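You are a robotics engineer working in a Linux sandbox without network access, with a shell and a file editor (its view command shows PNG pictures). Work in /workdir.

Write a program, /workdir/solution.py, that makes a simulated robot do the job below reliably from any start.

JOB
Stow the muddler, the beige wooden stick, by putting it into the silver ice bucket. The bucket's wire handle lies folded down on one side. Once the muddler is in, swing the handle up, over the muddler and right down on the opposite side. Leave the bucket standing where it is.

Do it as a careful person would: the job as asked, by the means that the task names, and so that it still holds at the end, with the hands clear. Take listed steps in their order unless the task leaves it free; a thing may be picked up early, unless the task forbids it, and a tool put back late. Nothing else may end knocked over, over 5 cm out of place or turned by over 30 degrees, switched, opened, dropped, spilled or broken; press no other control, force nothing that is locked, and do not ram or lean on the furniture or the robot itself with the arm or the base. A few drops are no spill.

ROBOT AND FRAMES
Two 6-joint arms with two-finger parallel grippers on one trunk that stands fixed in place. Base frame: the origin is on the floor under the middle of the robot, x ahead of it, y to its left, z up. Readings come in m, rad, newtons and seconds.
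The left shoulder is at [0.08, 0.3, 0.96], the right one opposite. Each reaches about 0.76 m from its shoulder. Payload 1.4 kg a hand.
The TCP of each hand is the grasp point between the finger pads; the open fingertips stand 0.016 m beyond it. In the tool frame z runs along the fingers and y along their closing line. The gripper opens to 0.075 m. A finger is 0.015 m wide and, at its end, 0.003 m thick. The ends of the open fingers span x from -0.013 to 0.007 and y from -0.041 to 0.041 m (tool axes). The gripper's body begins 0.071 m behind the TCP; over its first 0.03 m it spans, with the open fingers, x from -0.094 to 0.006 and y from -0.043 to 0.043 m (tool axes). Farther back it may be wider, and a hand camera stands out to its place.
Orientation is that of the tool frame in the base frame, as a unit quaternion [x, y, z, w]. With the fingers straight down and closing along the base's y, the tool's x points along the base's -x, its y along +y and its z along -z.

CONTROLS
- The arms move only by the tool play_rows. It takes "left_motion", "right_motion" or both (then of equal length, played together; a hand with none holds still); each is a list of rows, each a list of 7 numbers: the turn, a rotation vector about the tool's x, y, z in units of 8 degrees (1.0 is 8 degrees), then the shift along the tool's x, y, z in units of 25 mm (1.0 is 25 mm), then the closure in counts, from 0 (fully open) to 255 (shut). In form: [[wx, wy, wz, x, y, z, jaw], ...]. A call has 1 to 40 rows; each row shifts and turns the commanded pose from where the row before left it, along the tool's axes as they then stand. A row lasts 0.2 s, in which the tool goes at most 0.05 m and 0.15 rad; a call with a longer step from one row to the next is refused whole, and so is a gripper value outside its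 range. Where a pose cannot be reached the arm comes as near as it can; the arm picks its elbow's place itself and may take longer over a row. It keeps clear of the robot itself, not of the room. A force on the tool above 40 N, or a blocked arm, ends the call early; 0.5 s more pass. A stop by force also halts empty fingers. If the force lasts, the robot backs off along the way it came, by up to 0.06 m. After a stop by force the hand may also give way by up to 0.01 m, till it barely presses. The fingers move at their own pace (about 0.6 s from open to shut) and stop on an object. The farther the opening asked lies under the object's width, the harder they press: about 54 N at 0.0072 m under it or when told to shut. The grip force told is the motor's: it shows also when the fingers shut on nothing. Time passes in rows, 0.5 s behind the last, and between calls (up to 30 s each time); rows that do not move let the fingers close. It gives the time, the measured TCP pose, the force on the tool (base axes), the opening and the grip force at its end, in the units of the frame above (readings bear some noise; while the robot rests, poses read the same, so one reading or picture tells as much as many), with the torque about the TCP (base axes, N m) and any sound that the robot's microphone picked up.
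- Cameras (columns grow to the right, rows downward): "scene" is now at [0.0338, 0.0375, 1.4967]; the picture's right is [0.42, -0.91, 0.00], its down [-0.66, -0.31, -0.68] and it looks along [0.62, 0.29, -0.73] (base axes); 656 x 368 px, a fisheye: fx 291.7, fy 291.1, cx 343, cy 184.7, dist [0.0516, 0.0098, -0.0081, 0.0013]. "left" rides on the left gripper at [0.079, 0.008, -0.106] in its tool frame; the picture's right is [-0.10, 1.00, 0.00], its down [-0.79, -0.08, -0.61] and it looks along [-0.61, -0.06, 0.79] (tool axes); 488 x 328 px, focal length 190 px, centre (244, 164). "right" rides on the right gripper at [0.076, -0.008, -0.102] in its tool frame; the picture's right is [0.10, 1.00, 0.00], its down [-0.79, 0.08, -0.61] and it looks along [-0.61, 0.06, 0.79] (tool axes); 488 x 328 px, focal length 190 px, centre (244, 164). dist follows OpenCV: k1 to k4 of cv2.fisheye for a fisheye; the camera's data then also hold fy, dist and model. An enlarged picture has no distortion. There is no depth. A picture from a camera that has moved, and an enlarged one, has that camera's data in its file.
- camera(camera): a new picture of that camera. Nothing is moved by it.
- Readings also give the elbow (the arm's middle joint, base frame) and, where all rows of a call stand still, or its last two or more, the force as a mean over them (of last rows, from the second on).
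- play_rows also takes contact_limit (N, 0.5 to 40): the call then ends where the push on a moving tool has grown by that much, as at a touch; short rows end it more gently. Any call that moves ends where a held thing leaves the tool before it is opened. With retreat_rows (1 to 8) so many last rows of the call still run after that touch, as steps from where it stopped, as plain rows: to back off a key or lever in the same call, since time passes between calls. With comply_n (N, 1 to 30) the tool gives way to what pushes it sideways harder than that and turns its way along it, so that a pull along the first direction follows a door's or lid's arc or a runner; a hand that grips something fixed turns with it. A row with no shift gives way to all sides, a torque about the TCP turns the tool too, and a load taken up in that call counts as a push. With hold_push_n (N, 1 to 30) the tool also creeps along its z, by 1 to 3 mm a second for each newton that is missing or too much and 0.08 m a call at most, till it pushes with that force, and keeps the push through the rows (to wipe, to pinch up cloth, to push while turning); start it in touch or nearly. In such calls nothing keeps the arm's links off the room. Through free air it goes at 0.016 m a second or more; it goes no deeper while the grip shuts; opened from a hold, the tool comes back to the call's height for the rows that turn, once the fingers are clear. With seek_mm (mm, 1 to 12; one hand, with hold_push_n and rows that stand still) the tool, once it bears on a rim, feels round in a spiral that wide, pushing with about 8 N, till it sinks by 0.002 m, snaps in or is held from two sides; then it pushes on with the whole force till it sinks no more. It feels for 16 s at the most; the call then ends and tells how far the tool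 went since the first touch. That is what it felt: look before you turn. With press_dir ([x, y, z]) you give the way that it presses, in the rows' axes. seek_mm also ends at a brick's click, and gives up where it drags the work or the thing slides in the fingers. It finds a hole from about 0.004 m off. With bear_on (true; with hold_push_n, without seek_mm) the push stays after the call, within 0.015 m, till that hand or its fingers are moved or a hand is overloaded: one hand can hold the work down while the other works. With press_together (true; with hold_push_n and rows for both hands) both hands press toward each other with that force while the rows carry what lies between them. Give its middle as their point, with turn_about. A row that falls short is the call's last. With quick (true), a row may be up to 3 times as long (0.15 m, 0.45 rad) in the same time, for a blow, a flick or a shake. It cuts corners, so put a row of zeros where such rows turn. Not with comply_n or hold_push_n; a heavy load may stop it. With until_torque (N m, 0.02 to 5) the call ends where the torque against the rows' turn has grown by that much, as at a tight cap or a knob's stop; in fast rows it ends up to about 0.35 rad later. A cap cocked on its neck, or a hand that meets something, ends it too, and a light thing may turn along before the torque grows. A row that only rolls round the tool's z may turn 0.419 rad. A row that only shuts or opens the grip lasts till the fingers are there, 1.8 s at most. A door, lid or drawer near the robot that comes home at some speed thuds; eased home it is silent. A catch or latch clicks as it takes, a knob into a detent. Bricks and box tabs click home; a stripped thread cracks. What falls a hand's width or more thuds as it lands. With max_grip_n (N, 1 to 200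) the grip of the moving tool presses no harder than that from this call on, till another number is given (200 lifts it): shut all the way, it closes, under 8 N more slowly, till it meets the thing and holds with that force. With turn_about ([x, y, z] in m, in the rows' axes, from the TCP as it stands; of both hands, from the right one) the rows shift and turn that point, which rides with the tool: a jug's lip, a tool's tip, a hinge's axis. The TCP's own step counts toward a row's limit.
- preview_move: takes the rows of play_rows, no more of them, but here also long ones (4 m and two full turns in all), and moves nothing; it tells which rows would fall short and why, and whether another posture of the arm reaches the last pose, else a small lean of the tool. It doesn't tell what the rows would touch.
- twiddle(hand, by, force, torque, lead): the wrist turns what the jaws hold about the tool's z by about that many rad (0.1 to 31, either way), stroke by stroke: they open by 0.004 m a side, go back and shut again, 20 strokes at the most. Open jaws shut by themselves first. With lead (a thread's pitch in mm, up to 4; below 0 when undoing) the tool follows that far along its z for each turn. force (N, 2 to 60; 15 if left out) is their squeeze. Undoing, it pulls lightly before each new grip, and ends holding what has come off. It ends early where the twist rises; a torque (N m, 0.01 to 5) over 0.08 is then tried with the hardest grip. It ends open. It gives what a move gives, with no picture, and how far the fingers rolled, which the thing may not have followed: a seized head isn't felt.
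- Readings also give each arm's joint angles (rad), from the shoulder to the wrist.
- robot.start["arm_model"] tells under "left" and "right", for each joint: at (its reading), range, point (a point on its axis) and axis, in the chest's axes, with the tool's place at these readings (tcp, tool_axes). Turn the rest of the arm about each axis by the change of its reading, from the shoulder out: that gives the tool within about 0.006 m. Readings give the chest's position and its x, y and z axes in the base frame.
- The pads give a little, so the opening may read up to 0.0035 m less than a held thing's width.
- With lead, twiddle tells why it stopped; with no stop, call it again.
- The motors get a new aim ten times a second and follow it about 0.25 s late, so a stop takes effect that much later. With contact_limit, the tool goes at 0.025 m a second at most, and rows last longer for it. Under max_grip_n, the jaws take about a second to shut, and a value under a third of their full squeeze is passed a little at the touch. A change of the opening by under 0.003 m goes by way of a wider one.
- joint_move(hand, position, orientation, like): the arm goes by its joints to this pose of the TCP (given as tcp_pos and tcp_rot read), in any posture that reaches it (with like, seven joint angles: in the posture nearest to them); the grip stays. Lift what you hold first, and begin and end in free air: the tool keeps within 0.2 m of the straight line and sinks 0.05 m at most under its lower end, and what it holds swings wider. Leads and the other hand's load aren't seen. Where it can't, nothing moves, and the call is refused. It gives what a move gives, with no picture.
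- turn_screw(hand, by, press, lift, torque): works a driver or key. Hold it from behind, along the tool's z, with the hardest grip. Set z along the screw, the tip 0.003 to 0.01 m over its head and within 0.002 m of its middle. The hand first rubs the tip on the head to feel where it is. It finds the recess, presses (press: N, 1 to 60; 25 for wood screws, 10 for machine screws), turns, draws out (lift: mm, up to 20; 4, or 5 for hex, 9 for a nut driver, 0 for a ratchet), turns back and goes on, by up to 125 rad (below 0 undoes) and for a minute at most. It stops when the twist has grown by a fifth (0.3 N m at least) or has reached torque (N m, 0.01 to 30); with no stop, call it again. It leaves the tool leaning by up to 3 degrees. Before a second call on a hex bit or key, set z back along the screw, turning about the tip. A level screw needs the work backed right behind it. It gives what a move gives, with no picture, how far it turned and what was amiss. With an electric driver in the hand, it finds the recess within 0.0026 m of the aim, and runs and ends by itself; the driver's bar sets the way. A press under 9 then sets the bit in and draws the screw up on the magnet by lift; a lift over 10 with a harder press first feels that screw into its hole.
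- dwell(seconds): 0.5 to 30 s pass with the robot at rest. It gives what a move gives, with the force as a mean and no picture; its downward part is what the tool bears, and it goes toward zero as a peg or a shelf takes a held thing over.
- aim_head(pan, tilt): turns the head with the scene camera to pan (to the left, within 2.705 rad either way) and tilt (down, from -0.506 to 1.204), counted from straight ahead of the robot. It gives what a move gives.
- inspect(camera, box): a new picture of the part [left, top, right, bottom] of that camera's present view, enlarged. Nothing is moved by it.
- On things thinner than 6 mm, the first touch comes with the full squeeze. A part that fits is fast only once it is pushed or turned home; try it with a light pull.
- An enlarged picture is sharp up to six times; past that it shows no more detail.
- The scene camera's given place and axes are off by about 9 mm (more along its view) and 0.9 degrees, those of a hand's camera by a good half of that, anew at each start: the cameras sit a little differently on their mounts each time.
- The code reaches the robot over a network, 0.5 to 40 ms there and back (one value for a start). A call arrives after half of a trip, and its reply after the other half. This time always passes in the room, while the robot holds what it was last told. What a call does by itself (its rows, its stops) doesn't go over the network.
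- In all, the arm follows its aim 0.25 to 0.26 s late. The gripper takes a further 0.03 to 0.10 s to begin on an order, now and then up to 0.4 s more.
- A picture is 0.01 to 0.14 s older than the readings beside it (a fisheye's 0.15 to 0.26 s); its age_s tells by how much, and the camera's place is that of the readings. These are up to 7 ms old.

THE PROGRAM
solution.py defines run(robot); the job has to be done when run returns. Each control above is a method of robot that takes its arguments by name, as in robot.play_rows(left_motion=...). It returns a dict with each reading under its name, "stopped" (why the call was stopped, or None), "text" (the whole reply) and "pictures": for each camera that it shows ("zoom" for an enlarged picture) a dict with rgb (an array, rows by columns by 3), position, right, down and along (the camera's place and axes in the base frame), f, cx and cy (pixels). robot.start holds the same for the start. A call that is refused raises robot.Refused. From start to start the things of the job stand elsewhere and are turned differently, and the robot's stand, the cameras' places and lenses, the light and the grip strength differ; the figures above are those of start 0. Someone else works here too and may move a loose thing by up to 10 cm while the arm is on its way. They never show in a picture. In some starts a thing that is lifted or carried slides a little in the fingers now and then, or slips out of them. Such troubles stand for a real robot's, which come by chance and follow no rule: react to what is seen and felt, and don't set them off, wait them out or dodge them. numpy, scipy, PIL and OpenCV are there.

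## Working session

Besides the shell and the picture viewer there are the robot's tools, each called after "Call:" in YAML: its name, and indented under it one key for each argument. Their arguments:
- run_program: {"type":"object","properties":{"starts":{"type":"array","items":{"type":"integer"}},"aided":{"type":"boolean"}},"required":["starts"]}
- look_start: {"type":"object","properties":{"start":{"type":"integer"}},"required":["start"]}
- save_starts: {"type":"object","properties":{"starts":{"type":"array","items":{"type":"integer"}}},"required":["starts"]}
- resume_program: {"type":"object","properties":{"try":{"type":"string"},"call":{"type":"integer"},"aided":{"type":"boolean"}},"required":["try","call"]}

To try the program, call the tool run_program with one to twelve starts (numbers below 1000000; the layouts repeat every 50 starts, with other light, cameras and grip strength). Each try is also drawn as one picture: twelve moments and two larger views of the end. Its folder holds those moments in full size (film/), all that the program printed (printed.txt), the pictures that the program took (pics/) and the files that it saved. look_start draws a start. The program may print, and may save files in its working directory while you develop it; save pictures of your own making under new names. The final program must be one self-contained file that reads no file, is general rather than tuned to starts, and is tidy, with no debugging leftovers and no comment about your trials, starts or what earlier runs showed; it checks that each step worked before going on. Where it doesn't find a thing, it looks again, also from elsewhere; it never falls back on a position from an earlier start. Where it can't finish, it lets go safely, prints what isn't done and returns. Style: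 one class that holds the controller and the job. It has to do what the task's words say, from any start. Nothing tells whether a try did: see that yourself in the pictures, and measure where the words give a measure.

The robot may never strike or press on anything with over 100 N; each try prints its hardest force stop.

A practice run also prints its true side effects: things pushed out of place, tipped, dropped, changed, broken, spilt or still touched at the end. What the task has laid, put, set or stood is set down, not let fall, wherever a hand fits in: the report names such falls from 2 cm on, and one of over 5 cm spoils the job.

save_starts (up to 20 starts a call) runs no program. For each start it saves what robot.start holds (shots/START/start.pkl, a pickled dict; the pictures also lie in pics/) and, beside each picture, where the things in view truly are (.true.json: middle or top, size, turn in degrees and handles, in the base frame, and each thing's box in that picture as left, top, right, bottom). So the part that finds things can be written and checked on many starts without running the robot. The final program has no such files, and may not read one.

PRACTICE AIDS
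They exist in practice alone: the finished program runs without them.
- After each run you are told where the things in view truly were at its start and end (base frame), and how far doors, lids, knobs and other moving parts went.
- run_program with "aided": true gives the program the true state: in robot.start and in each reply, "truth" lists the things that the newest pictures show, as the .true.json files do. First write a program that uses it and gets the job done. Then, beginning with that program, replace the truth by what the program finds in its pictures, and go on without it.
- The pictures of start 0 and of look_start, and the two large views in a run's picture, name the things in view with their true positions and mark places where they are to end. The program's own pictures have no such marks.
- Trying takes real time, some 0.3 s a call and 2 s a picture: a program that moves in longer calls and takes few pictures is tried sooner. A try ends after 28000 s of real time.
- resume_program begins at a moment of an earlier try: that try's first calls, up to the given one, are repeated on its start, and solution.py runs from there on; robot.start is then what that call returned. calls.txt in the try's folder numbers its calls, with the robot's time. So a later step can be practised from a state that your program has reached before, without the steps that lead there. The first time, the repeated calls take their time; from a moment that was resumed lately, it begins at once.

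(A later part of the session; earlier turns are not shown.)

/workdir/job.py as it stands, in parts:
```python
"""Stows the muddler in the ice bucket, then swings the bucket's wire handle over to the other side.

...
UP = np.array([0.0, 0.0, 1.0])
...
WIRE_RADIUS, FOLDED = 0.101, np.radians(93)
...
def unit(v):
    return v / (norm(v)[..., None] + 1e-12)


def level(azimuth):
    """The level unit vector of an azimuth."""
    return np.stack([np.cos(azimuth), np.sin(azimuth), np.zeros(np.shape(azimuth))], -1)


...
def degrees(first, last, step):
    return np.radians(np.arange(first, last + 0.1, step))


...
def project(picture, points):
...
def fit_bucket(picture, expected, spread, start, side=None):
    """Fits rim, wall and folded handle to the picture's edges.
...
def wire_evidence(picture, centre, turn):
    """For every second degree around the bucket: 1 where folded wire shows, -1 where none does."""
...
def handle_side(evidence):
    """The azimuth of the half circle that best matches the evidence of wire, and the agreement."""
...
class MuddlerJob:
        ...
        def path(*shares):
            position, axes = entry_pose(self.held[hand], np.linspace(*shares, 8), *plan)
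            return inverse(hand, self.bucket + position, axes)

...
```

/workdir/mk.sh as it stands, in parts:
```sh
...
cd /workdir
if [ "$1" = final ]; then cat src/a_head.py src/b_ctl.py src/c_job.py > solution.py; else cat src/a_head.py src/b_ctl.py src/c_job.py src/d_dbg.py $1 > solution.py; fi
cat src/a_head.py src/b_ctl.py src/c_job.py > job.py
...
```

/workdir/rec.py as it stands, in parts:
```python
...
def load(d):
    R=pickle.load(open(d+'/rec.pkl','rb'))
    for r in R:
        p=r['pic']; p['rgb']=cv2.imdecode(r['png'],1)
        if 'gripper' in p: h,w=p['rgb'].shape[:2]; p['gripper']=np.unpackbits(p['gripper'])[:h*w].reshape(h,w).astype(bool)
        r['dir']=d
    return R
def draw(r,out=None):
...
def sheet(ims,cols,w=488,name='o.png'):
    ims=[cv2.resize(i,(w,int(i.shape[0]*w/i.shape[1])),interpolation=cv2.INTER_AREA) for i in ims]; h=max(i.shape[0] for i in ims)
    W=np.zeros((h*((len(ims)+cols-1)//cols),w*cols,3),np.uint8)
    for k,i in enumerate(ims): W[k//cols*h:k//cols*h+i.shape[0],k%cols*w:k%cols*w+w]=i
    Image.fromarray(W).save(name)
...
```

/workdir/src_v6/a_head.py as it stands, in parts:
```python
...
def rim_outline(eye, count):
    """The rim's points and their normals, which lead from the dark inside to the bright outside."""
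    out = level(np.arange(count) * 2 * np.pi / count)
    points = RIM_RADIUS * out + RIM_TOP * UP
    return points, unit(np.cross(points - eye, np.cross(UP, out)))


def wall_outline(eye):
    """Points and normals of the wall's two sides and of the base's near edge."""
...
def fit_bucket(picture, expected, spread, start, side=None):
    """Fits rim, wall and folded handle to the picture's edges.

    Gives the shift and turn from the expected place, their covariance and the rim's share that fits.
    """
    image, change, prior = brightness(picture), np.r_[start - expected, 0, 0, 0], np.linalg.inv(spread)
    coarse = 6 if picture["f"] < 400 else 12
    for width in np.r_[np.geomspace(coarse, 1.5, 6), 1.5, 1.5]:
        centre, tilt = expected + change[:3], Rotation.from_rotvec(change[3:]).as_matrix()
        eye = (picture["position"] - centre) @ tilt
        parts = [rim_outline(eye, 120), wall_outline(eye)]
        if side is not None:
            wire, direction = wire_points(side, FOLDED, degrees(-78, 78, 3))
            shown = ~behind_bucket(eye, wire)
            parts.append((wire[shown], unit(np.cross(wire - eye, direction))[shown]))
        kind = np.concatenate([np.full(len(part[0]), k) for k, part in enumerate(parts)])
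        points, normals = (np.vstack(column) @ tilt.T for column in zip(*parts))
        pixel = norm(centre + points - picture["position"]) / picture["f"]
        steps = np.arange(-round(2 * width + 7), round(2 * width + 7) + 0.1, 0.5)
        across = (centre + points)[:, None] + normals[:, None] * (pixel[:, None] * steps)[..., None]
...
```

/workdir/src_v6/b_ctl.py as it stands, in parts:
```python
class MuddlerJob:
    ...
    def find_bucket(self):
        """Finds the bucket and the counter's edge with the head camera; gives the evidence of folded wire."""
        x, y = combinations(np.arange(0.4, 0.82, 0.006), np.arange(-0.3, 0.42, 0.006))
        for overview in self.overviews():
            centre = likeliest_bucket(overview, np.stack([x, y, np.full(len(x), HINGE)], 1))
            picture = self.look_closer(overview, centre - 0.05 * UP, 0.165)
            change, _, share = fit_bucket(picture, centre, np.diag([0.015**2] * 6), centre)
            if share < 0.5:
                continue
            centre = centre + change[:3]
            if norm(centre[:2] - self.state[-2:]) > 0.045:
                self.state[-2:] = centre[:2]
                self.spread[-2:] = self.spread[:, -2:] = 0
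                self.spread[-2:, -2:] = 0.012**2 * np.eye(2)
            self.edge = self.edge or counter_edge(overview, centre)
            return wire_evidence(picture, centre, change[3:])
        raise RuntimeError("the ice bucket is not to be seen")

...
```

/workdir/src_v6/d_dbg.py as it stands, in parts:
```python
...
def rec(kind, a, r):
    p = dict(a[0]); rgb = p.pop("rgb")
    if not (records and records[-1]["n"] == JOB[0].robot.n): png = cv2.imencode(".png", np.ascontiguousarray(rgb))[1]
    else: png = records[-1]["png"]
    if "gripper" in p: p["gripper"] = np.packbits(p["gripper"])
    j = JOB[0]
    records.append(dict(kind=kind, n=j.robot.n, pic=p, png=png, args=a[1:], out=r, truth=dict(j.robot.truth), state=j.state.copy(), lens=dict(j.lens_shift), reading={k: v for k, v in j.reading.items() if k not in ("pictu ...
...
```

View /workdir/runs/051_start230/film.png

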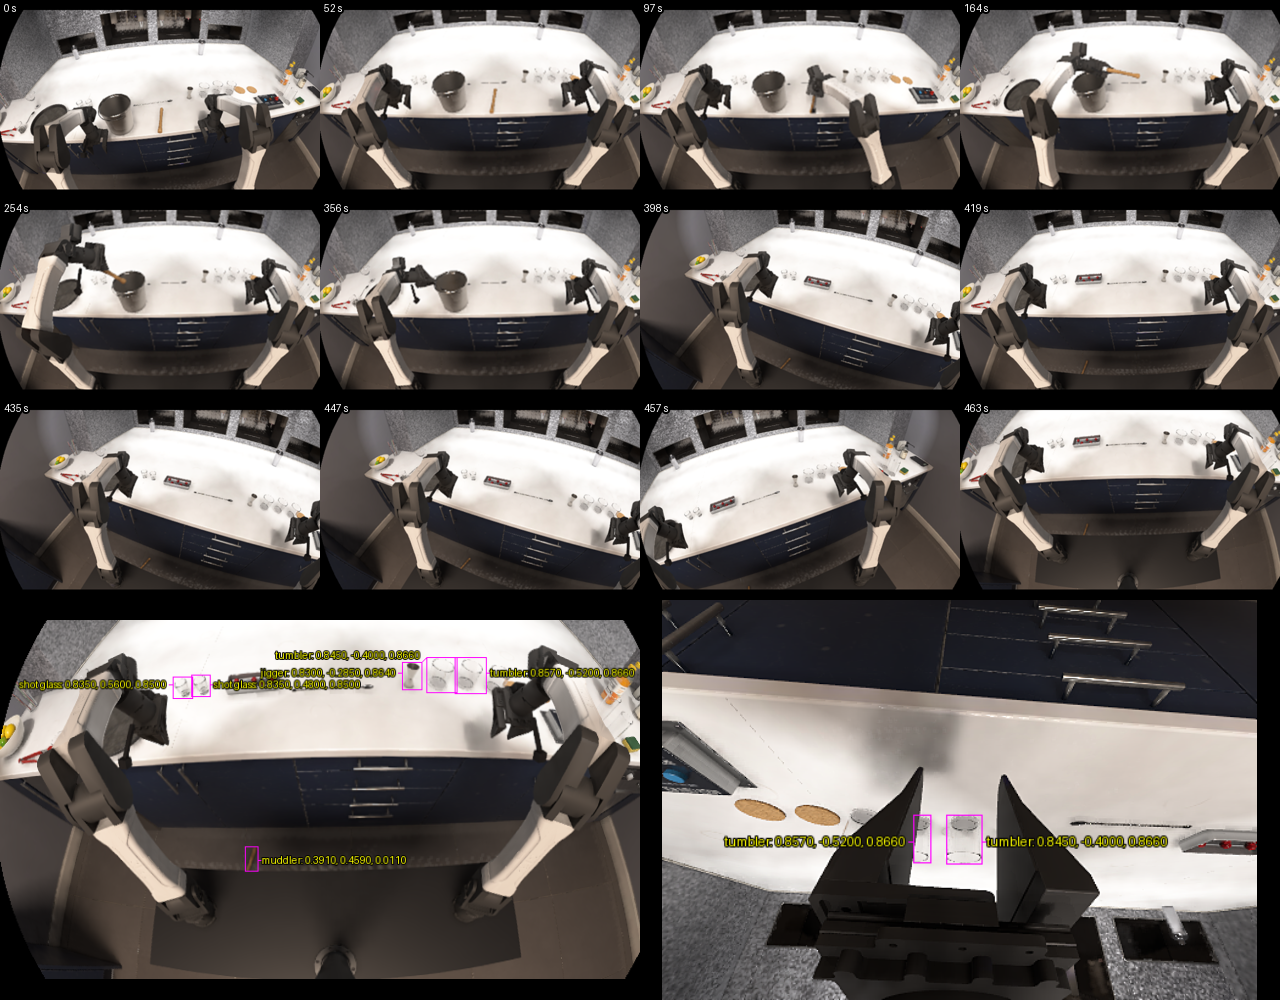

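```bash
cd /workdir; awk '/> stow/{exit} {print}' runs/051_start230/log.txt | grep -v follow | cut -c1-200; cat rec.py; ls runs/051_start230 runs/051_start230/pics | head -30; python3 - <<'E'
import pickle
d=pickle.load(open('/workdir/side.pkl','rb')); print(type(d),len(d)); 
x=d[0] if isinstance(d,list) else list(d.items())[0]; print([type(y) for y in x])
E
```

```text
 > prepare () call 0 t 0.0
   - calibrate_lens #3 None [0.0033 0.0014 0.0028] 0.2s
   - calibrate_lens #6 None [-0.     -0.0003 -0.0002] 0.1s
   > get_bearings () call 6 t 5.9
     - find_bucket #9 arr(180,) ('B [0.6262 0.2135] true ([0.622, 0.208, 0.915], 126.0, 0, 93.0) side False bias ', [0.64]) 0.6s
     > survey (left, 3) call 9 t 7.2
       - sight_bucket #11 arr(180,) ('B [0.6222 0.2081] true ([0.622, 0.208, 0.915], 126.0, 0, 93.0) side 74 bias (array([ 0.2,  0.2,  0.2,  1.1, -0.2, -2.9]),)', [0.89]) 0.1s
       - sight_bucket #14 arr(180,) ('B [0.6135 0.2031] true ([0.622, 0.208, 0.915], 126.0, 0, 93.0) side 74 bias (array([ 0.5,  0. ,  0.1,  2.4, -1.6, -0.9]),)', [1.0]) 0.1s
       - sight_bucket #17 arr(180,) ('B [0.6135 0.2035] true ([0.622, 0.208, 0.915], 126.0, 0, 93.0) side 74 bias (array([ 0.5,  0. ,  0.2,  2.1, -1.6, -1.3]),)', [0.81, 0.92]) 0.2s
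     < survey #17 arr(180,)  5.4s
     > survey (right, 3) call 18 t 52.2
       - sight_bucket #21 arr(180,) ('B [0.6158 0.2104] true ([0.622, 0.208, 0.915], 126.0, 0, 93.0) side 74 bias (array([ 0.4, -0. ,  0.3,  1.2, -0.3, -2.9]),)', [0.88]) 0.1s
       - sight_bucket #24 arr(180,) ('B [0.6162 0.2129] true ([0.622, 0.208, 0.915], 126.0, 0, 93.0) side 74 bias (array([ 0.1,  0.1,  0.7,  0.8,  0.7, -4.2]),)', [0.9]) 0.1s
       - sight_bucket #26 arr(180,) ('B [0.6159 0.2112] true ([0.622, 0.208, 0.915], 126.0, 0, 93.0) side 74 bias (array([ 0.3,  0.1,  0.7,  1. ,  0.2, -3.7]),)', [0.89]) 0.1s
     < survey #26 arr(180,)  0.6s
   < get_bearings #27   8.7s
 < prepare #27   9.1s
from job import *
import pickle,glob,sys
from PIL import Image,ImageDraw
np.set_printoptions(precision=4,suppress=True,linewidth=200)
def load(d):
    R=pickle.load(open(d+'/rec.pkl','rb'))
    for r in R:
        p=r['pic']; p['rgb']=cv2.imdecode(r['png'],1)
        if 'gripper' in p: h,w=p['rgb'].shape[:2]; p['gripper']=np.unpackbits(p['gripper'])[:h*w].reshape(h,w).astype(bool)
        r['dir']=d
    return R
def draw(r,out=None):
    p=r['pic']; im=p['rgb'].copy(); out=out or r['out']
    def put(pts,c):
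        for u in project(p,pts):
            if np.all(np.abs(u)<3000): cv2.circle(im,tuple(u.astype(int)),1,c,-1)
    if r['kind']=='stick':
        lab=wood_patches(p)[0]>0; e=lab&~ndimage.binary_erosion(lab); im[e]=(0,255,0)
        put(stick_points(r['args'][0]),(0,0,255)); put(stick_points(out[0]),(255,0,0))
    else:
        c=r['args'][0]+out[0][:3]; T=Rotation.from_rotvec(out[0][3:]).as_matrix(); eye=(p['position']-c)@T
        put(c+rim_outline(eye,60)[0]@T.T,(255,0,0)); put(c+wall_outline(eye)[0]@T.T,(0,255,0))
    if 'gripper' in p: g=p['gripper']; im[g&~ndimage.binary_erosion(g)]=(0,255,255)
    cv2.putText(im,'%s #%d %.2f'%(r['dir'].split('/')[-1],r['n'],out[-1]),(3,14),0,0.5,(255,0,255),1)
    return im
def sheet(ims,cols,w=488,name='o.png'):
    ims=[cv2.resize(i,(w,int(i.shape[0]*w/i.shape[1])),interpolation=cv2.INTER_AREA) for i in ims]; h=max(i.shape[0] for i in ims)
    W=np.zeros((h*((len(ims)+cols-1)//cols),w*cols,3),np.uint8)
    for k,i in enumerate(ims): W[k//cols*h:k//cols*h+i.shape[0],k%cols*w:k%cols*w+w]=i
    Image.fromarray(W).save(name)
if __name__=='__main__':
    ims=[]
    for a in sys.argv[1:]:
        d,ns=a.split(':'); R=load('runs/'+d)
        for n in ns.split(','): ims.append(draw(max([r for r in R if r['n']==int(n)],key=lambda r:r['out'][-1])))
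    sheet(ims,3)
runs/051_start230:
calls.txt
film
film.png
log.txt
moves.pkl
pics
printed.txt
rec.pkl
solution.py

runs/051_start230/pics:
000_left.json
000_left.png
000_right.json
000_right.png
000_scene.json
000_scene.png
002_left.json
002_left.png
003_zoom.json
003_zoom.png
006_right.json
006_right.png
007_zoom.json
007_zoom.png
009_scene.json
009_scene.png
010_zoom.json
010_zoom.png
<class 'list'> 46
[<class 'str'>, <class 'float'>, <class 'numpy.ndarray'>]
```

```bash
cd /workdir; cat > sideview.py <<'E'
from rec import *
d='runs/'+sys.argv[1]; R=load(d); ims=[]
for n in map(int,sys.argv[2].split(',')):
    r=max([r for r in R if r['n']==n and r['kind']=='bucket'],key=lambda r:r['out'][-1])
    p=r['pic']; c=r['args'][0]+r['out'][0][:3]; turn=r['out'][0][3:]
    ev=wire_evidence(p,c,turn); T=Rotation.from_rotvec(turn).as_matrix()
    t=r['truth']['ice bucket']; true=np.radians(t['yaw']-90)
    pts=c+(WIRE_RADIUS*level(degrees(0,358,2))-0.003*UP)@T.T
    u=project(p,pts); lo=np.maximum(u.min(0)-25,0).astype(int); hi=np.minimum(u.max(0)+25,p['rgb'].shape[1::-1]).astype(int)
    k=600/(hi-lo).max()
    im=cv2.resize(p['rgb'][lo[1]:hi[1],lo[0]:hi[0]],None,fx=k,fy=k,interpolation=cv2.INTER_CUBIC).copy()
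    u2=project(p,c+((WIRE_RADIUS+0.012)*level(degrees(0,358,2))-0.003*UP)@T.T)
    for i in range(0,180):
        q=((u2[i]-lo)*k).astype(int); e=ev[i]
        if e: cv2.circle(im,tuple(q),3,(0,int(255*e),0) if e>0 else (int(-255*e),0,0),-1)
        if i%3==0: cv2.circle(im,tuple(((u[i]-lo)*k).astype(int)),1,(255,0,255),-1)
    for s in (-1,1):
        q=project(p,c+(WIRE_RADIUS+0.012)*level(true+s*np.pi/2)@T.T); cv2.circle(im,tuple(((q-lo)*k).astype(int)),8,(0,0,255),2)
    cv2.putText(im,'#%d %.2f'%(n,r['out'][-1]),(3,16),0,0.6,(255,0,255),1)
    W=np.zeros((600,600,3),np.uint8); W[:im.shape[0],:im.shape[1]]=im[:600,:600]; ims.append(W)
    print(n,np.degrees(handle_side(ev)[0]).round(),handle_side(ev)[1].round(2),''.join('.' if e==0 else '#' if e>.5 else '+' if e>0 else '-' if e>-.5 else '_' for e in ev))
sheet(ims,3,600)
E
python3 -W ignore sideview.py 051_start230 9,11,14,17,21,24
```

```text
9 74.0 0.96 ...................................................##############################+++--___________________---_---____________---________##_____________-.............................
11 131.0 0.93 ...................................#############++#######################+#--++###########+-+###################______-+#--.........................................................
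14 117.0 0.91 ..............................................................###########################+--_--#-#+######__-__________________..____+____________-..................................
17 125.0 0.97 ...........................................................................#########################--+######-__-_______________...................__-________-.....................
21 52.0 1.0 ...................................................................................___--+--__________----_-___________________________________________..............................
24 105.0 0.82 .......................................................................#########-__----##+-#-#+###+-____----+-__________________________............................................
```

View /workdir/o.png

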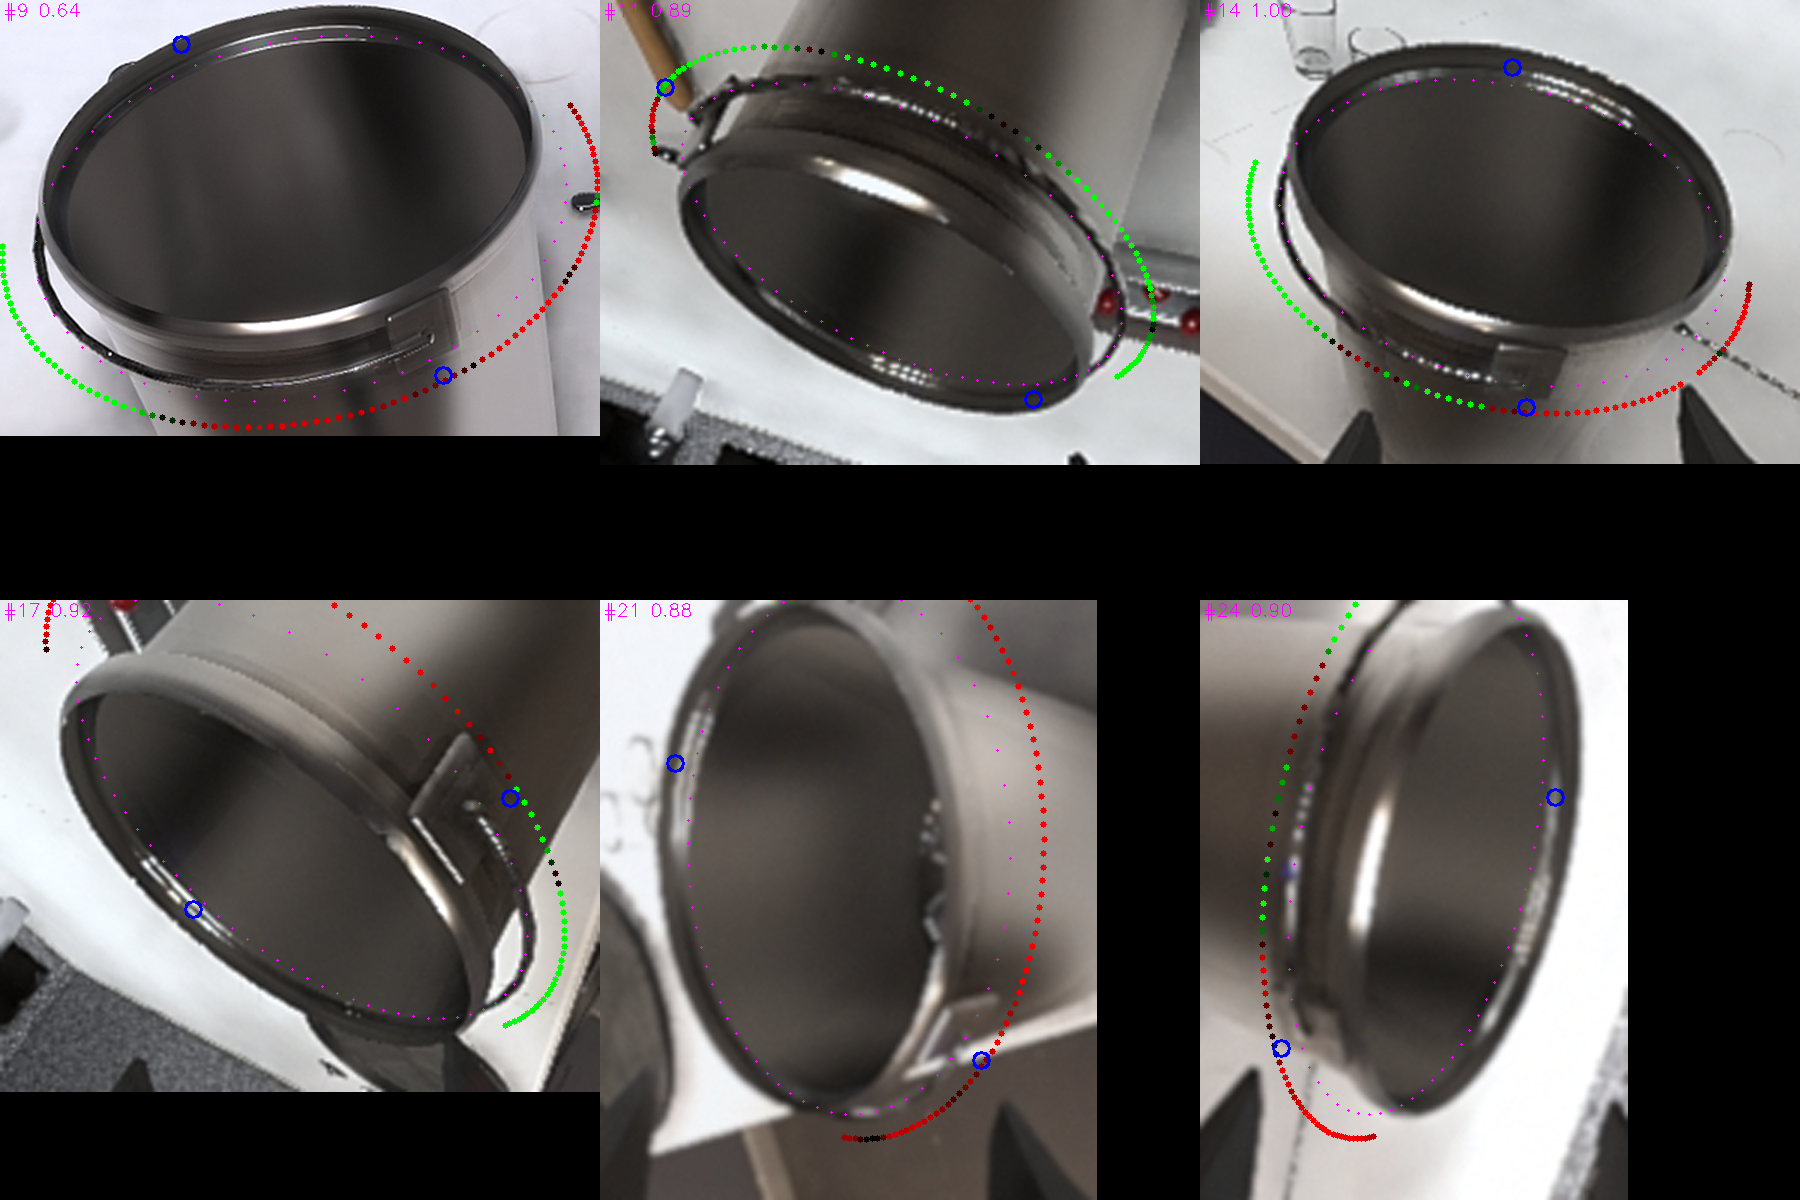

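```bash
cd /workdir; cat > gather.py <<'E'
# collects, for every aided run, the first head zoom and the survey views
from rec import *
import re,os
out=[]; seen=set()
for d in sorted(glob.glob('runs/0[2-9]*_start*'),reverse=True):
    if not os.path.exists(d+'/rec.pkl') or not os.path.exists(d+'/log.txt'): continue
    st=int(d.split('start')[1]); T=open(d+'/log.txt').read()
    m=re.search(r'< get_bearings #(\d+)',T)
    if not m or st in seen: continue
    R=[r for r in pickle.load(open(d+'/rec.pkl','rb')) if r['kind']=='bucket' and r['truth'].get('ice bucket')]
    if not R: continue
    seen.add(st); views={}
    for r in R:
        if r['n'] not in views or r['out'][-1]>views[r['n']]['out'][-1]: views[r['n']]=r
    V=[]
    for n,r in views.items():
        head='gripper' not in r['pic']
        if head or n<=int(m.group(1)): V.append(dict(n=n,head=head,first=n<=int(m.group(1)),pic=r['pic'],png=r['png'],args=r['args'],out=r['out'],truth={k:r['truth'].get(k) for k in ('ice bucket','ice bucket handle')}))
    out.append(dict(dir=d,start=st,views=V))
pickle.dump(out,open('views.pkl','wb')); print(len(out),sorted(seen),sum(len(o['views']) for o in out))
E
python3 -W ignore gather.py; cat > sides.py <<'E'
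from rec import *
def loadv():
    D=pickle.load(open('views.pkl','rb'))
    for o in D:
        for r in o['views']:
            p=r['pic']; p['rgb']=cv2.imdecode(r['png'],1); r['dir']=o['dir']; r['kind']='bucket'
            if 'gripper' in p: h,w=p['rgb'].shape[:2]; p['gripper']=np.unpackbits(p['gripper'])[:h*w].reshape(h,w).astype(bool)
            h=r['truth']['ice bucket handle']; now=h['now'] if h else 93
            r['true']=np.radians(r['truth']['ice bucket']['yaw']-90+(180 if now<0 else 0)); r['flat']=abs(abs(now)-93)<2
    return D
def err(a,b): return np.degrees(np.angle(np.exp(1j*(a-b))))
if __name__=='__main__':
    D=loadv(); E=[]
    for o in D:
        V=[r for r in o['views'] if r['first']]
        ev=[wire_evidence(r['pic'],r['args'][0]+r['out'][0][:3],r['out'][0][3:]) for r in V]
        head=sum(e for e,r in zip(ev,V) if r['head']); hands=sum(e for e,r in zip(ev,V) if not r['head'])
        t=V[0]['true']; E.append([o['start'],100*V[0]['out'][-1]]+[err(handle_side(x)[0],t) for x in (head,hands,4*head+hands,head+hands)])
    E=np.array(E); print(np.round(E[np.abs(E[:,2:]).max(1)>6]).astype(int)); print('sd',E[:,2:].std(0),'share',np.sort(E[:,1]).round().astype(int))
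E
python3 -W ignore sides.py
```

```text
58 [2, 4, 8, 9, 10, 11, 12, 13, 14, 15, 16, 17, 18, 19, 20, 21, 22, 23, 24, 25, 26, 27, 28, 29, 30, 31, 32, 33, 34, 35, 36, 37, 38, 39, 41, 42, 47, 50, 51, 52, 53, 54, 55, 56, 57, 58, 59, 60, 61, 62, 64, 71, 72, 74, 75, 78, 81, 230] 560
[[230  64 -52  -3 -42  -4]
 [ 39  79   8  -1   1  -1]
 [ 52  86  -1   7   2   5]
 [ 51  82   7   0   2   0]
 [ 38  82   8  -2   1   0]
 [ 37  75   8   1   2   1]
 [ 33  84   6   0   3   1]
 [ 19  70   7  -2  -1  -1]]
sd [7.4852 2.0004 5.659  1.5914] share [64 68 70 72 73 75 75 75 75 77 78 78 78 78 79 79 79 79 81 81 82 82 82 82 82 82 84 84 84 84 85 85 85 85 85 85 86 86 86 86 86 86 86 87 87 88 88 88 88 88 88 88 89 90 90 90 91 92]
```

```bash
cd /workdir; cat > hf.py <<'E'
from sides import *
D=loadv(); H=[(o['start'],r) for o in D for r in o['views'] if r['head']]
print(len(H))
rows=[]
for st,r in H:
    c=r['args'][0]+r['out'][0][:3]; t=np.array(r['truth']['ice bucket']['centre'])+[0,0,0.075]
    s,a=handle_side(wire_evidence(r['pic'],c,r['out'][0][3:]))
    rows.append([st,r['n'],r['flat'],100*r['out'][-1],*(1000*(c-t)),*np.degrees(r['out'][0][3:5]),np.degrees(r['true'])%360,err(s,r['true']),100*a])
rows=np.array(rows); f=rows[:,2]>0
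print(np.round(rows[f&((np.abs(rows[:,-2])>9)|(rows[:,-1]<75))]).astype(int)); print(rows[f,4:9].mean(0),rows[f,4:9].std(0))
first=[r for st,r in H if r['first']]; first.sort(key=lambda r:r['out'][-1])
sheet([draw(r)[:int(r['pic']['rgb'].shape[0]*.7)] for r in first[:3]+first[-1:]],2,640)
print(first[0]['pic']['rgb'].shape,first[0]['pic']['f'],first[0]['out'][0])
E
python3 -W ignore hf.py
```

```text
212
[[ 230    9    1   64    4    6  -26    0   -2  126  -52   96]
 [ 230  117    1   62    5    6  -26    0   -2  126  -53   96]
 [ 230  151    1   14  507 -210  810    0    0  181 -161   79]
 [ 230  154    1   13  502 -227  811    0    0  181 -159   77]
 [ 230  157    1   13  514 -195  809    0    0  181 -164   77]
 [ 230  160    1   15  484 -210  813    0    0  181 -160   79]
 [ 230  167    1   15  508 -210  809    0    0  181 -160   79]
 [ 230  170    1   17  505 -225  810    0    0  181 -161   77]
 [ 230  173    1   14  514 -195  810    0    0  181 -162   77]
 [ 230  176    1   18  478 -213  818    0    0  181 -159   79]
 [ 230  183    1   13  510 -213  806    0    0  181 -161   77]
 [ 230  186    1   13  503 -226  810    0    0  181 -158   77]
 [ 230  189    1   12  516 -195  808    0    0  181 -164   77]
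 [ 230  192    1   14  478 -213  817    0    0  181 -160   79]
 [ 230  199    1   13  510 -209  807    0    0  181 -160   79]
 [ 230  202    1   15  506 -224  809    0    0  181 -160   77]
 [ 230  205    1   12  514 -195  809    0    0  181 -162   77]
 [ 230  208    1   15  483 -210  814    0    0  181 -161   79]
 [ 230  215    1   13  506 -210  810    0    0  181 -161   79]
 [ 230  218    1   17  503 -225  811    0    0  181 -160   77]
 [ 230  221    1   11  514 -195  808    0    0  181 -163   77]
 [ 230  224    1   15  479 -211  816    0    0  181 -159   79]
 [ 230  231    1   15  507 -210  809    0    0  181 -160   79]
 [ 230  234    1   16  504 -225  810    0    0  181 -160   77]
 [ 230  237    1   13  514 -195  810    0    0  181 -165   77]
 [ 230  240    1   17  478 -213  817    0    0  181 -159   79]
 [  42  116    1   83   -1   20   14    1    0   25   12   89]
 [  61  150    1   82    9    5   23    0   -1  354  -14   97]
 [  56  157    1   83   12   -3    6    0    0   50   11   92]
 [  54  106    1   86    7    9    3    0    0  180   10   87]
 [  38  107    1   80    0  -20  -11    0    0    1  -12   91]
 [  27  106    1   80    9  -14    1   -1    0   32   11   95]
 [  31   91    1   76   -8   15   18    1    0  332  -10   95]
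 [  23  110    1   72   12    6  -15    0    0  342  -15   94]
 [  12   56    1   90   -9   -4   -1    0    0  350  -15   87]
 [  12   59    1   89   -9   -4   -1    0    0  350  -15   87]
 [  12   62    1   90   -9   -4   -1    0    0  350  -15   87]
 [  14   86    1   64   -1   14    9    0   -2  105  -43   96]
 [  14   89    1   68    0   13   10    1   -1  105  -30   96]
 [  14  135    1   64   -1   14   10    0   -2  285   25  100]
 [  11  123    1   82    2   17    3    1    0  354  -13   99]]
[ 57.4742 -24.6673  91.8387   0.0294  -0.216 ] [158.9656  67.0595 257.0924   0.447    0.7086]
(656, 656, 3) 1461.0 [ 0.0282  0.0095 -0.0258 -0.0021 -0.0271  0.    ]
```

View /workdir/o.png

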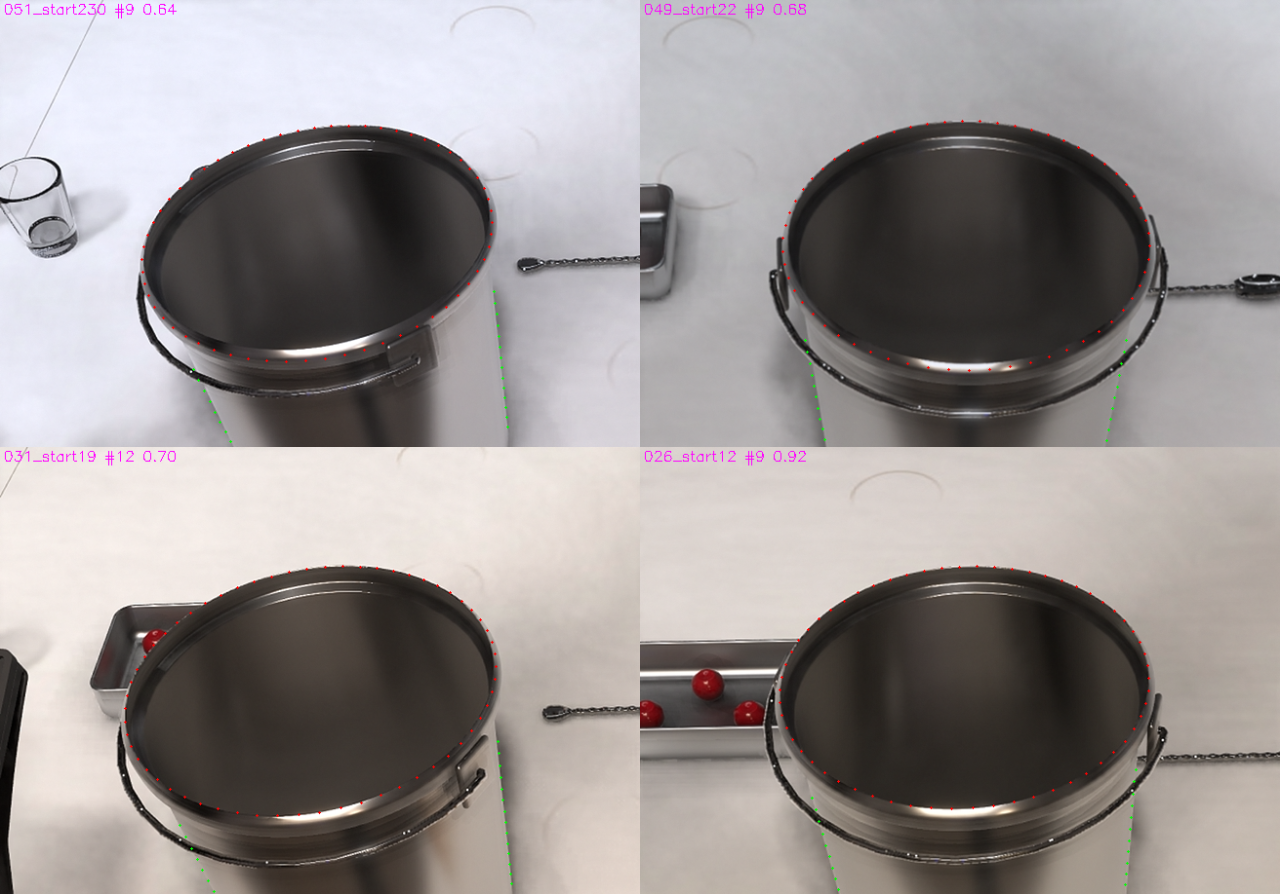

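```bash
cd /workdir; cat > hf2.py <<'E'
from sides import *
import time
D=loadv(); H=[(o['start'],r) for o in D for r in o['views'] if r['head'] and r['flat'] and r['out'][-1]>0.4]
def v0(p,c): ch,_,s=fit_bucket(p,c,np.diag([0.015**2]*6),c); return c+ch[:3],ch[3:],s
def multi(tilt,offs,again=True):
    def f(p,c):
        S=np.diag([0.015**2]*3+[tilt**2]*3)
        if again: c=c+fit_bucket(p,c,S,c)[0][:3]
        fits=[fit_bucket(p,c,S,c+o*UP) for o in offs]
        ch,_,s=max(fits,key=lambda f:f[2]); return c+ch[:3],ch[3:],s
    return f
for name,f in (('v0',v0),('again',multi(.015,[0])),('t.006',multi(.006,[0],False)),('again t.006',multi(.006,[0])),('multi .015',multi(.015,[0,.004,-.004])),('multi .008',multi(.008,[0,.004,-.004]))):
    rows=[]; t0=time.time()
    for st,r in H:
        c,turn,s=f(r['pic'],r['args'][0]); t=np.array(r['truth']['ice bucket']['centre'])+[0,0,0.075]
        sd,a=handle_side(wire_evidence(r['pic'],c,turn))
        rows.append([st,r['n'],100*s,*(1000*(c-t)),*np.degrees(turn[:2]),np.degrees(r['true'])%360,err(sd,r['true']),100*a])
    rows=np.array(rows); near=np.cos(np.radians(rows[:,-3]))<0.3
    print(name,'share min',np.sort(rows[:,2])[:8].round(),'pos sd',rows[:,3:8].std(0).round(2),'near sd %.1f'%rows[near,-2].std(),np.sort(np.abs(rows[near,-2]))[-5:].round(),'far sd %.1f'%rows[~near,-2].std(),np.sort(np.abs(rows[~near,-2]))[-4:].round(),'agree',np.sort(rows[:,-1])[:3].round(),'%.2fs'%((time.time()-t0)/len(H)))
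E
python3 -W ignore hf2.py
```

```text
v0 share min [62. 64. 64. 64. 68. 68. 68. 68.] pos sd [9.33 9.24 9.83 0.47 0.75] near sd 8.7 [25. 30. 43. 52. 53.] far sd 6.7 [15. 15. 15. 15.] agree [85. 85. 86.] 0.06s
again share min [62. 64. 64. 64. 65. 68. 68. 68.] pos sd [ 9.37  9.25 10.09  0.45  0.82] near sd 11.3 [43. 47. 52. 52. 53.] far sd 6.9 [15. 15. 15. 18.] agree [85. 85. 86.] 0.11s
t.006 share min [48. 55. 55. 57. 58. 61. 63. 64.] pos sd [ 9.72  9.29 10.08  0.32  0.37] near sd 7.3 [10. 23. 24. 49. 51.] far sd 6.2 [15. 15. 15. 15.] agree [86. 86. 87.] 0.07s
again t.006 share min [52. 59. 60. 61. 62. 65. 65. 65.] pos sd [ 9.79  9.29 10.37  0.31  0.37] near sd 7.1 [10. 14. 30. 49. 51.] far sd 6.4 [15. 15. 15. 15.] agree [86. 86. 87.] 0.12s
multi .015 share min [62. 64. 65. 68. 68. 69. 70. 70.] pos sd [ 9.34  9.21 10.14  0.47  0.88] near sd 8.3 [10. 25. 43. 52. 53.] far sd 7.1 [15. 15. 15. 18.] agree [76. 78. 79.] 0.21s
multi .008 share min [61. 64. 68. 68. 68. 68. 69. 69.] pos sd [ 9.5   9.26 10.4   0.38  0.54] near sd 7.1 [ 8. 10. 23. 50. 52.] far sd 6.3 [15. 15. 15. 15.] agree [86. 86. 87.] 0.20s
```

```bash
cd /workdir; cat > hf3.py <<'E'
from sides import *
import time,job
D=loadv(); H=[(o['start'],r) for o in D for r in o['views'] if r['head'] and r['flat'] and r['out'][-1]>0.4]
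orig=job.rim_outline
def drop(lim):
    def f(eye,count):
        p,n=orig(eye,count); k=unit(p[:,:2])@unit(eye[:2])<lim; return p[k],n[k]
    return f
def test(name,tilt,again=False):
    rows=[]; t0=time.time()
    for st,r in H:
        p,c=r['pic'],r['args'][0]; S=np.diag([0.015**2]*3+[tilt**2]*3)
        if again: c=c+fit_bucket(p,c,S,c)[0][:3]
        ch,_,s=fit_bucket(p,c,S,c); c=c+ch[:3]; turn=ch[3:]
        t=np.array(r['truth']['ice bucket']['centre'])+[0,0,0.075]
        sd,a=handle_side(wire_evidence(r['pic'],c,turn))
        rows.append([st,r['n'],100*s,*(1000*(c-t)),*np.degrees(turn[:2]),np.degrees(r['true'])%360,err(sd,r['true']),100*a])
    rows=np.array(rows); near=np.cos(np.radians(rows[:,-3]))<0.3
    print(name,'share min',np.sort(rows[:,2])[:5].round(),'mean',rows[:,3:8].mean(0).round(1),'sd',rows[:,3:8].std(0).round(1),'near sd %.1f'%rows[near,-2].std(),np.sort(np.abs(rows[near,-2]))[-5:].round(),'far sd %.1f'%rows[~near,-2].std(),np.sort(np.abs(rows[~near,-2]))[-4:].round(),'agree',np.sort(rows[:,-1])[:3].round())
for lim in (0.7,0.4,0.1):
    job.rim_outline=drop(lim)
    for tilt in (0.015,0.008): test('%s %s'%(lim,tilt),tilt)
E
python3 -W ignore hf3.py
```

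```text
0.7 0.015 share min [52. 53. 59. 60. 60.] mean [-2.6 -1.4  1.5  0.1 -1.1] sd [ 9.7  9.3 10.1  0.4  0.8] near sd 19.8 [53. 59. 61. 62. 74.] far sd 4.8 [11. 11. 11. 12.] agree [79. 79. 80.]
0.7 0.008 share min [66. 66. 66. 68. 69.] mean [ 0.9 -0.9  0.2 -0.  -0. ] sd [ 9.8  9.3 10.   0.3  0.2] near sd 3.6 [ 9. 10. 11. 11. 17.] far sd 5.2 [12. 13. 13. 18.] agree [85. 85. 86.]
0.4 0.015 share min [75. 76. 78. 78. 79.] mean [ 2.4 -0.6 -0.5 -0.   0.3] sd [ 9.2  9.2 10.1  0.4  0.3] near sd 3.1 [ 9.  9.  9.  9. 10.] far sd 7.2 [15. 15. 15. 18.] agree [84. 85. 85.]
0.4 0.008 share min [74. 75. 78. 78. 78.] mean [ 2.2 -0.7 -0.5  0.   0.1] sd [ 9.3  9.2 10.1  0.3  0.2] near sd 3.2 [ 9.  9.  9.  9. 10.] far sd 7.1 [15. 15. 15. 18.] agree [82. 86. 86.]
0.1 0.015 share min [73. 73. 75. 75. 77.] mean [ 1.1 -0.9  0.2 -0.   0.1] sd [ 9.3  9.3 10.1  0.4  0.3] near sd 3.0 [ 7.  8.  9. 10. 11.] far sd 5.5 [13. 15. 15. 18.] agree [86. 87. 87.]
0.1 0.008 share min [71. 73. 73. 75. 75.] mean [ 1.  -0.9  0.2 -0.   0. ] sd [ 9.5  9.3 10.1  0.3  0.1] near sd 3.0 [ 8.  8. 10. 11. 11.] far sd 5.2 [12. 14. 14. 18.] agree [85. 86. 87.]
```

```bash
cd /workdir; python3 - <<'E'
p='src/a_head.py'; s=open(p).read()
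s=s.replace('''    Gives the shift and turn from the expected place, their covariance and the rim's share that fits.
    """''','''    Gives the shift and turn from the expected place, their covariance and the rim's share that fits.
    An enlarged picture shows two like edges on the rim's near lip, so there only the far half counts.
    """''')
s=s.replace('''    coarse = 6 if picture["f"] < 400 else 12
    for width in np.r_[np.geomspace(coarse, 1.5, 6), 1.5, 1.5]:''','''    enlarged = picture["f"] > 400
    for width in np.r_[np.geomspace(12 if enlarged else 6, 1.5, 6), 1.5, 1.5]:''')
s=s.replace('''        parts = [rim_outline(eye, 120), wall_outline(eye)]
''','''        rim, normals = rim_outline(eye, 120)
        used = (unit(rim[:, :2]) @ unit(eye[:2]) < 0.1) | (not enlarged)
        parts = [(rim[used], normals[used]), wall_outline(eye)]
''')
open(p,'w').write(s)
p='src/b_ctl.py'; s=open(p).read()
s=s.replace("np.diag([0.015**2] * 6), centre)","np.diag([0.015**2] * 3 + [0.008**2] * 3), centre)")
open(p,'w').write(s)
E
./mk.sh; cat > hf4.py <<'E'
from sides import *
D=loadv(); S=np.diag([0.015**2]*3+[0.008**2]*3); A=degrees(0,358,2); rows=[]; allv=[]
def net(ev):
    s,a=handle_side(ev); return s,a,ev[np.cos(A-s)>0].sum()
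for o in D:
    first=[]
    for r in o['views']:
        if r['head']:
            c=r['args'][0]; ch,_,sh=fit_bucket(r['pic'],c,S,c)
        else: c=r['args'][0]; ch,sh=r['out'][0],r['out'][-1]
        ev=wire_evidence(r['pic'],c+ch[:3],ch[3:]); r['ev']=ev
        if r['first']: first.append(ev)
        if r['head']:
            s,a,n=net(ev); h=r['truth']['ice bucket handle']
            rows.append([o['start'],r['n'],r['flat'],100*r['out'][-1],100*sh,np.degrees(r['true'])%360,err(s,r['true']),100*a,n,h['now'] if h else 93])
    s,a,n=net(sum(first)); t=o['views'][0]['true']; allv.append([o['start'],np.degrees(t)%360,err(s,t),100*a,n])
rows=np.array(rows); allv=np.array(allv); there=rows[:,3]>40; f=(rows[:,2]>0)&there
print('absent shares',np.sort(rows[~there,4])[-6:].round(),'present',np.sort(rows[there,4])[:6].round())
print('not flat\n',rows[there&(rows[:,2]==0)].round().astype(int))
x=rows[f]; print('flat, least net\n',x[np.argsort(x[:,8])[:8]].round().astype(int))
print('all views: sd',allv[:,2].std(),'max',np.abs(allv[:,2]).max(),'agree',np.sort(allv[:,3])[:4],'net',np.sort(allv[:,4])[:4])
E
python3 -W ignore hf4.py; grep -h "grip.*(0, 2)" runs/0[34]*/log.txt | sed "s/.*(0, 2), //; s/,.*//" | sort -n | uniq -c | awk '{printf "%s:%s ",$2,$1}'
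```

```text
absent shares [27. 28. 28. 28. 30. 30.] present [71. 73. 73. 75. 75. 77.]
not flat
 []
flat, least net
 [[ 34 110   1  81  87  12   4  94   8 -93]
 [ 42 116   1  83  88  25  -2  87   8 -93]
 [ 72 154   1  72  88   5  -4  94   8 -93]
 [ 39 122   1  81  94   1   4  96   8 -93]
 [ 51 104   1  82  91   2   2  94   8 -93]
 [  4  53   1  84  84 359   1  96   8 -93]
 [  8 112   1  77  92  11   5  91   9 -93]
 [ 16 141   1  79  81  18   3  88   9 -93]]
all views: sd 1.5058348662688297 max 5.000000000000007 agree [92.9164 94.859  95.8915 96.5048] net [ 22.4401  74.8158 140.6401 165.3652]
0.0:9 0.0001:3 0.0002:1 0.0037:1 0.0038:5 0.0039:7 0.004:14 0.0041:13 0.0042:11 0.0043:8 0.0044:5 0.0045:2 0.0046:1 0.0054:1 
```

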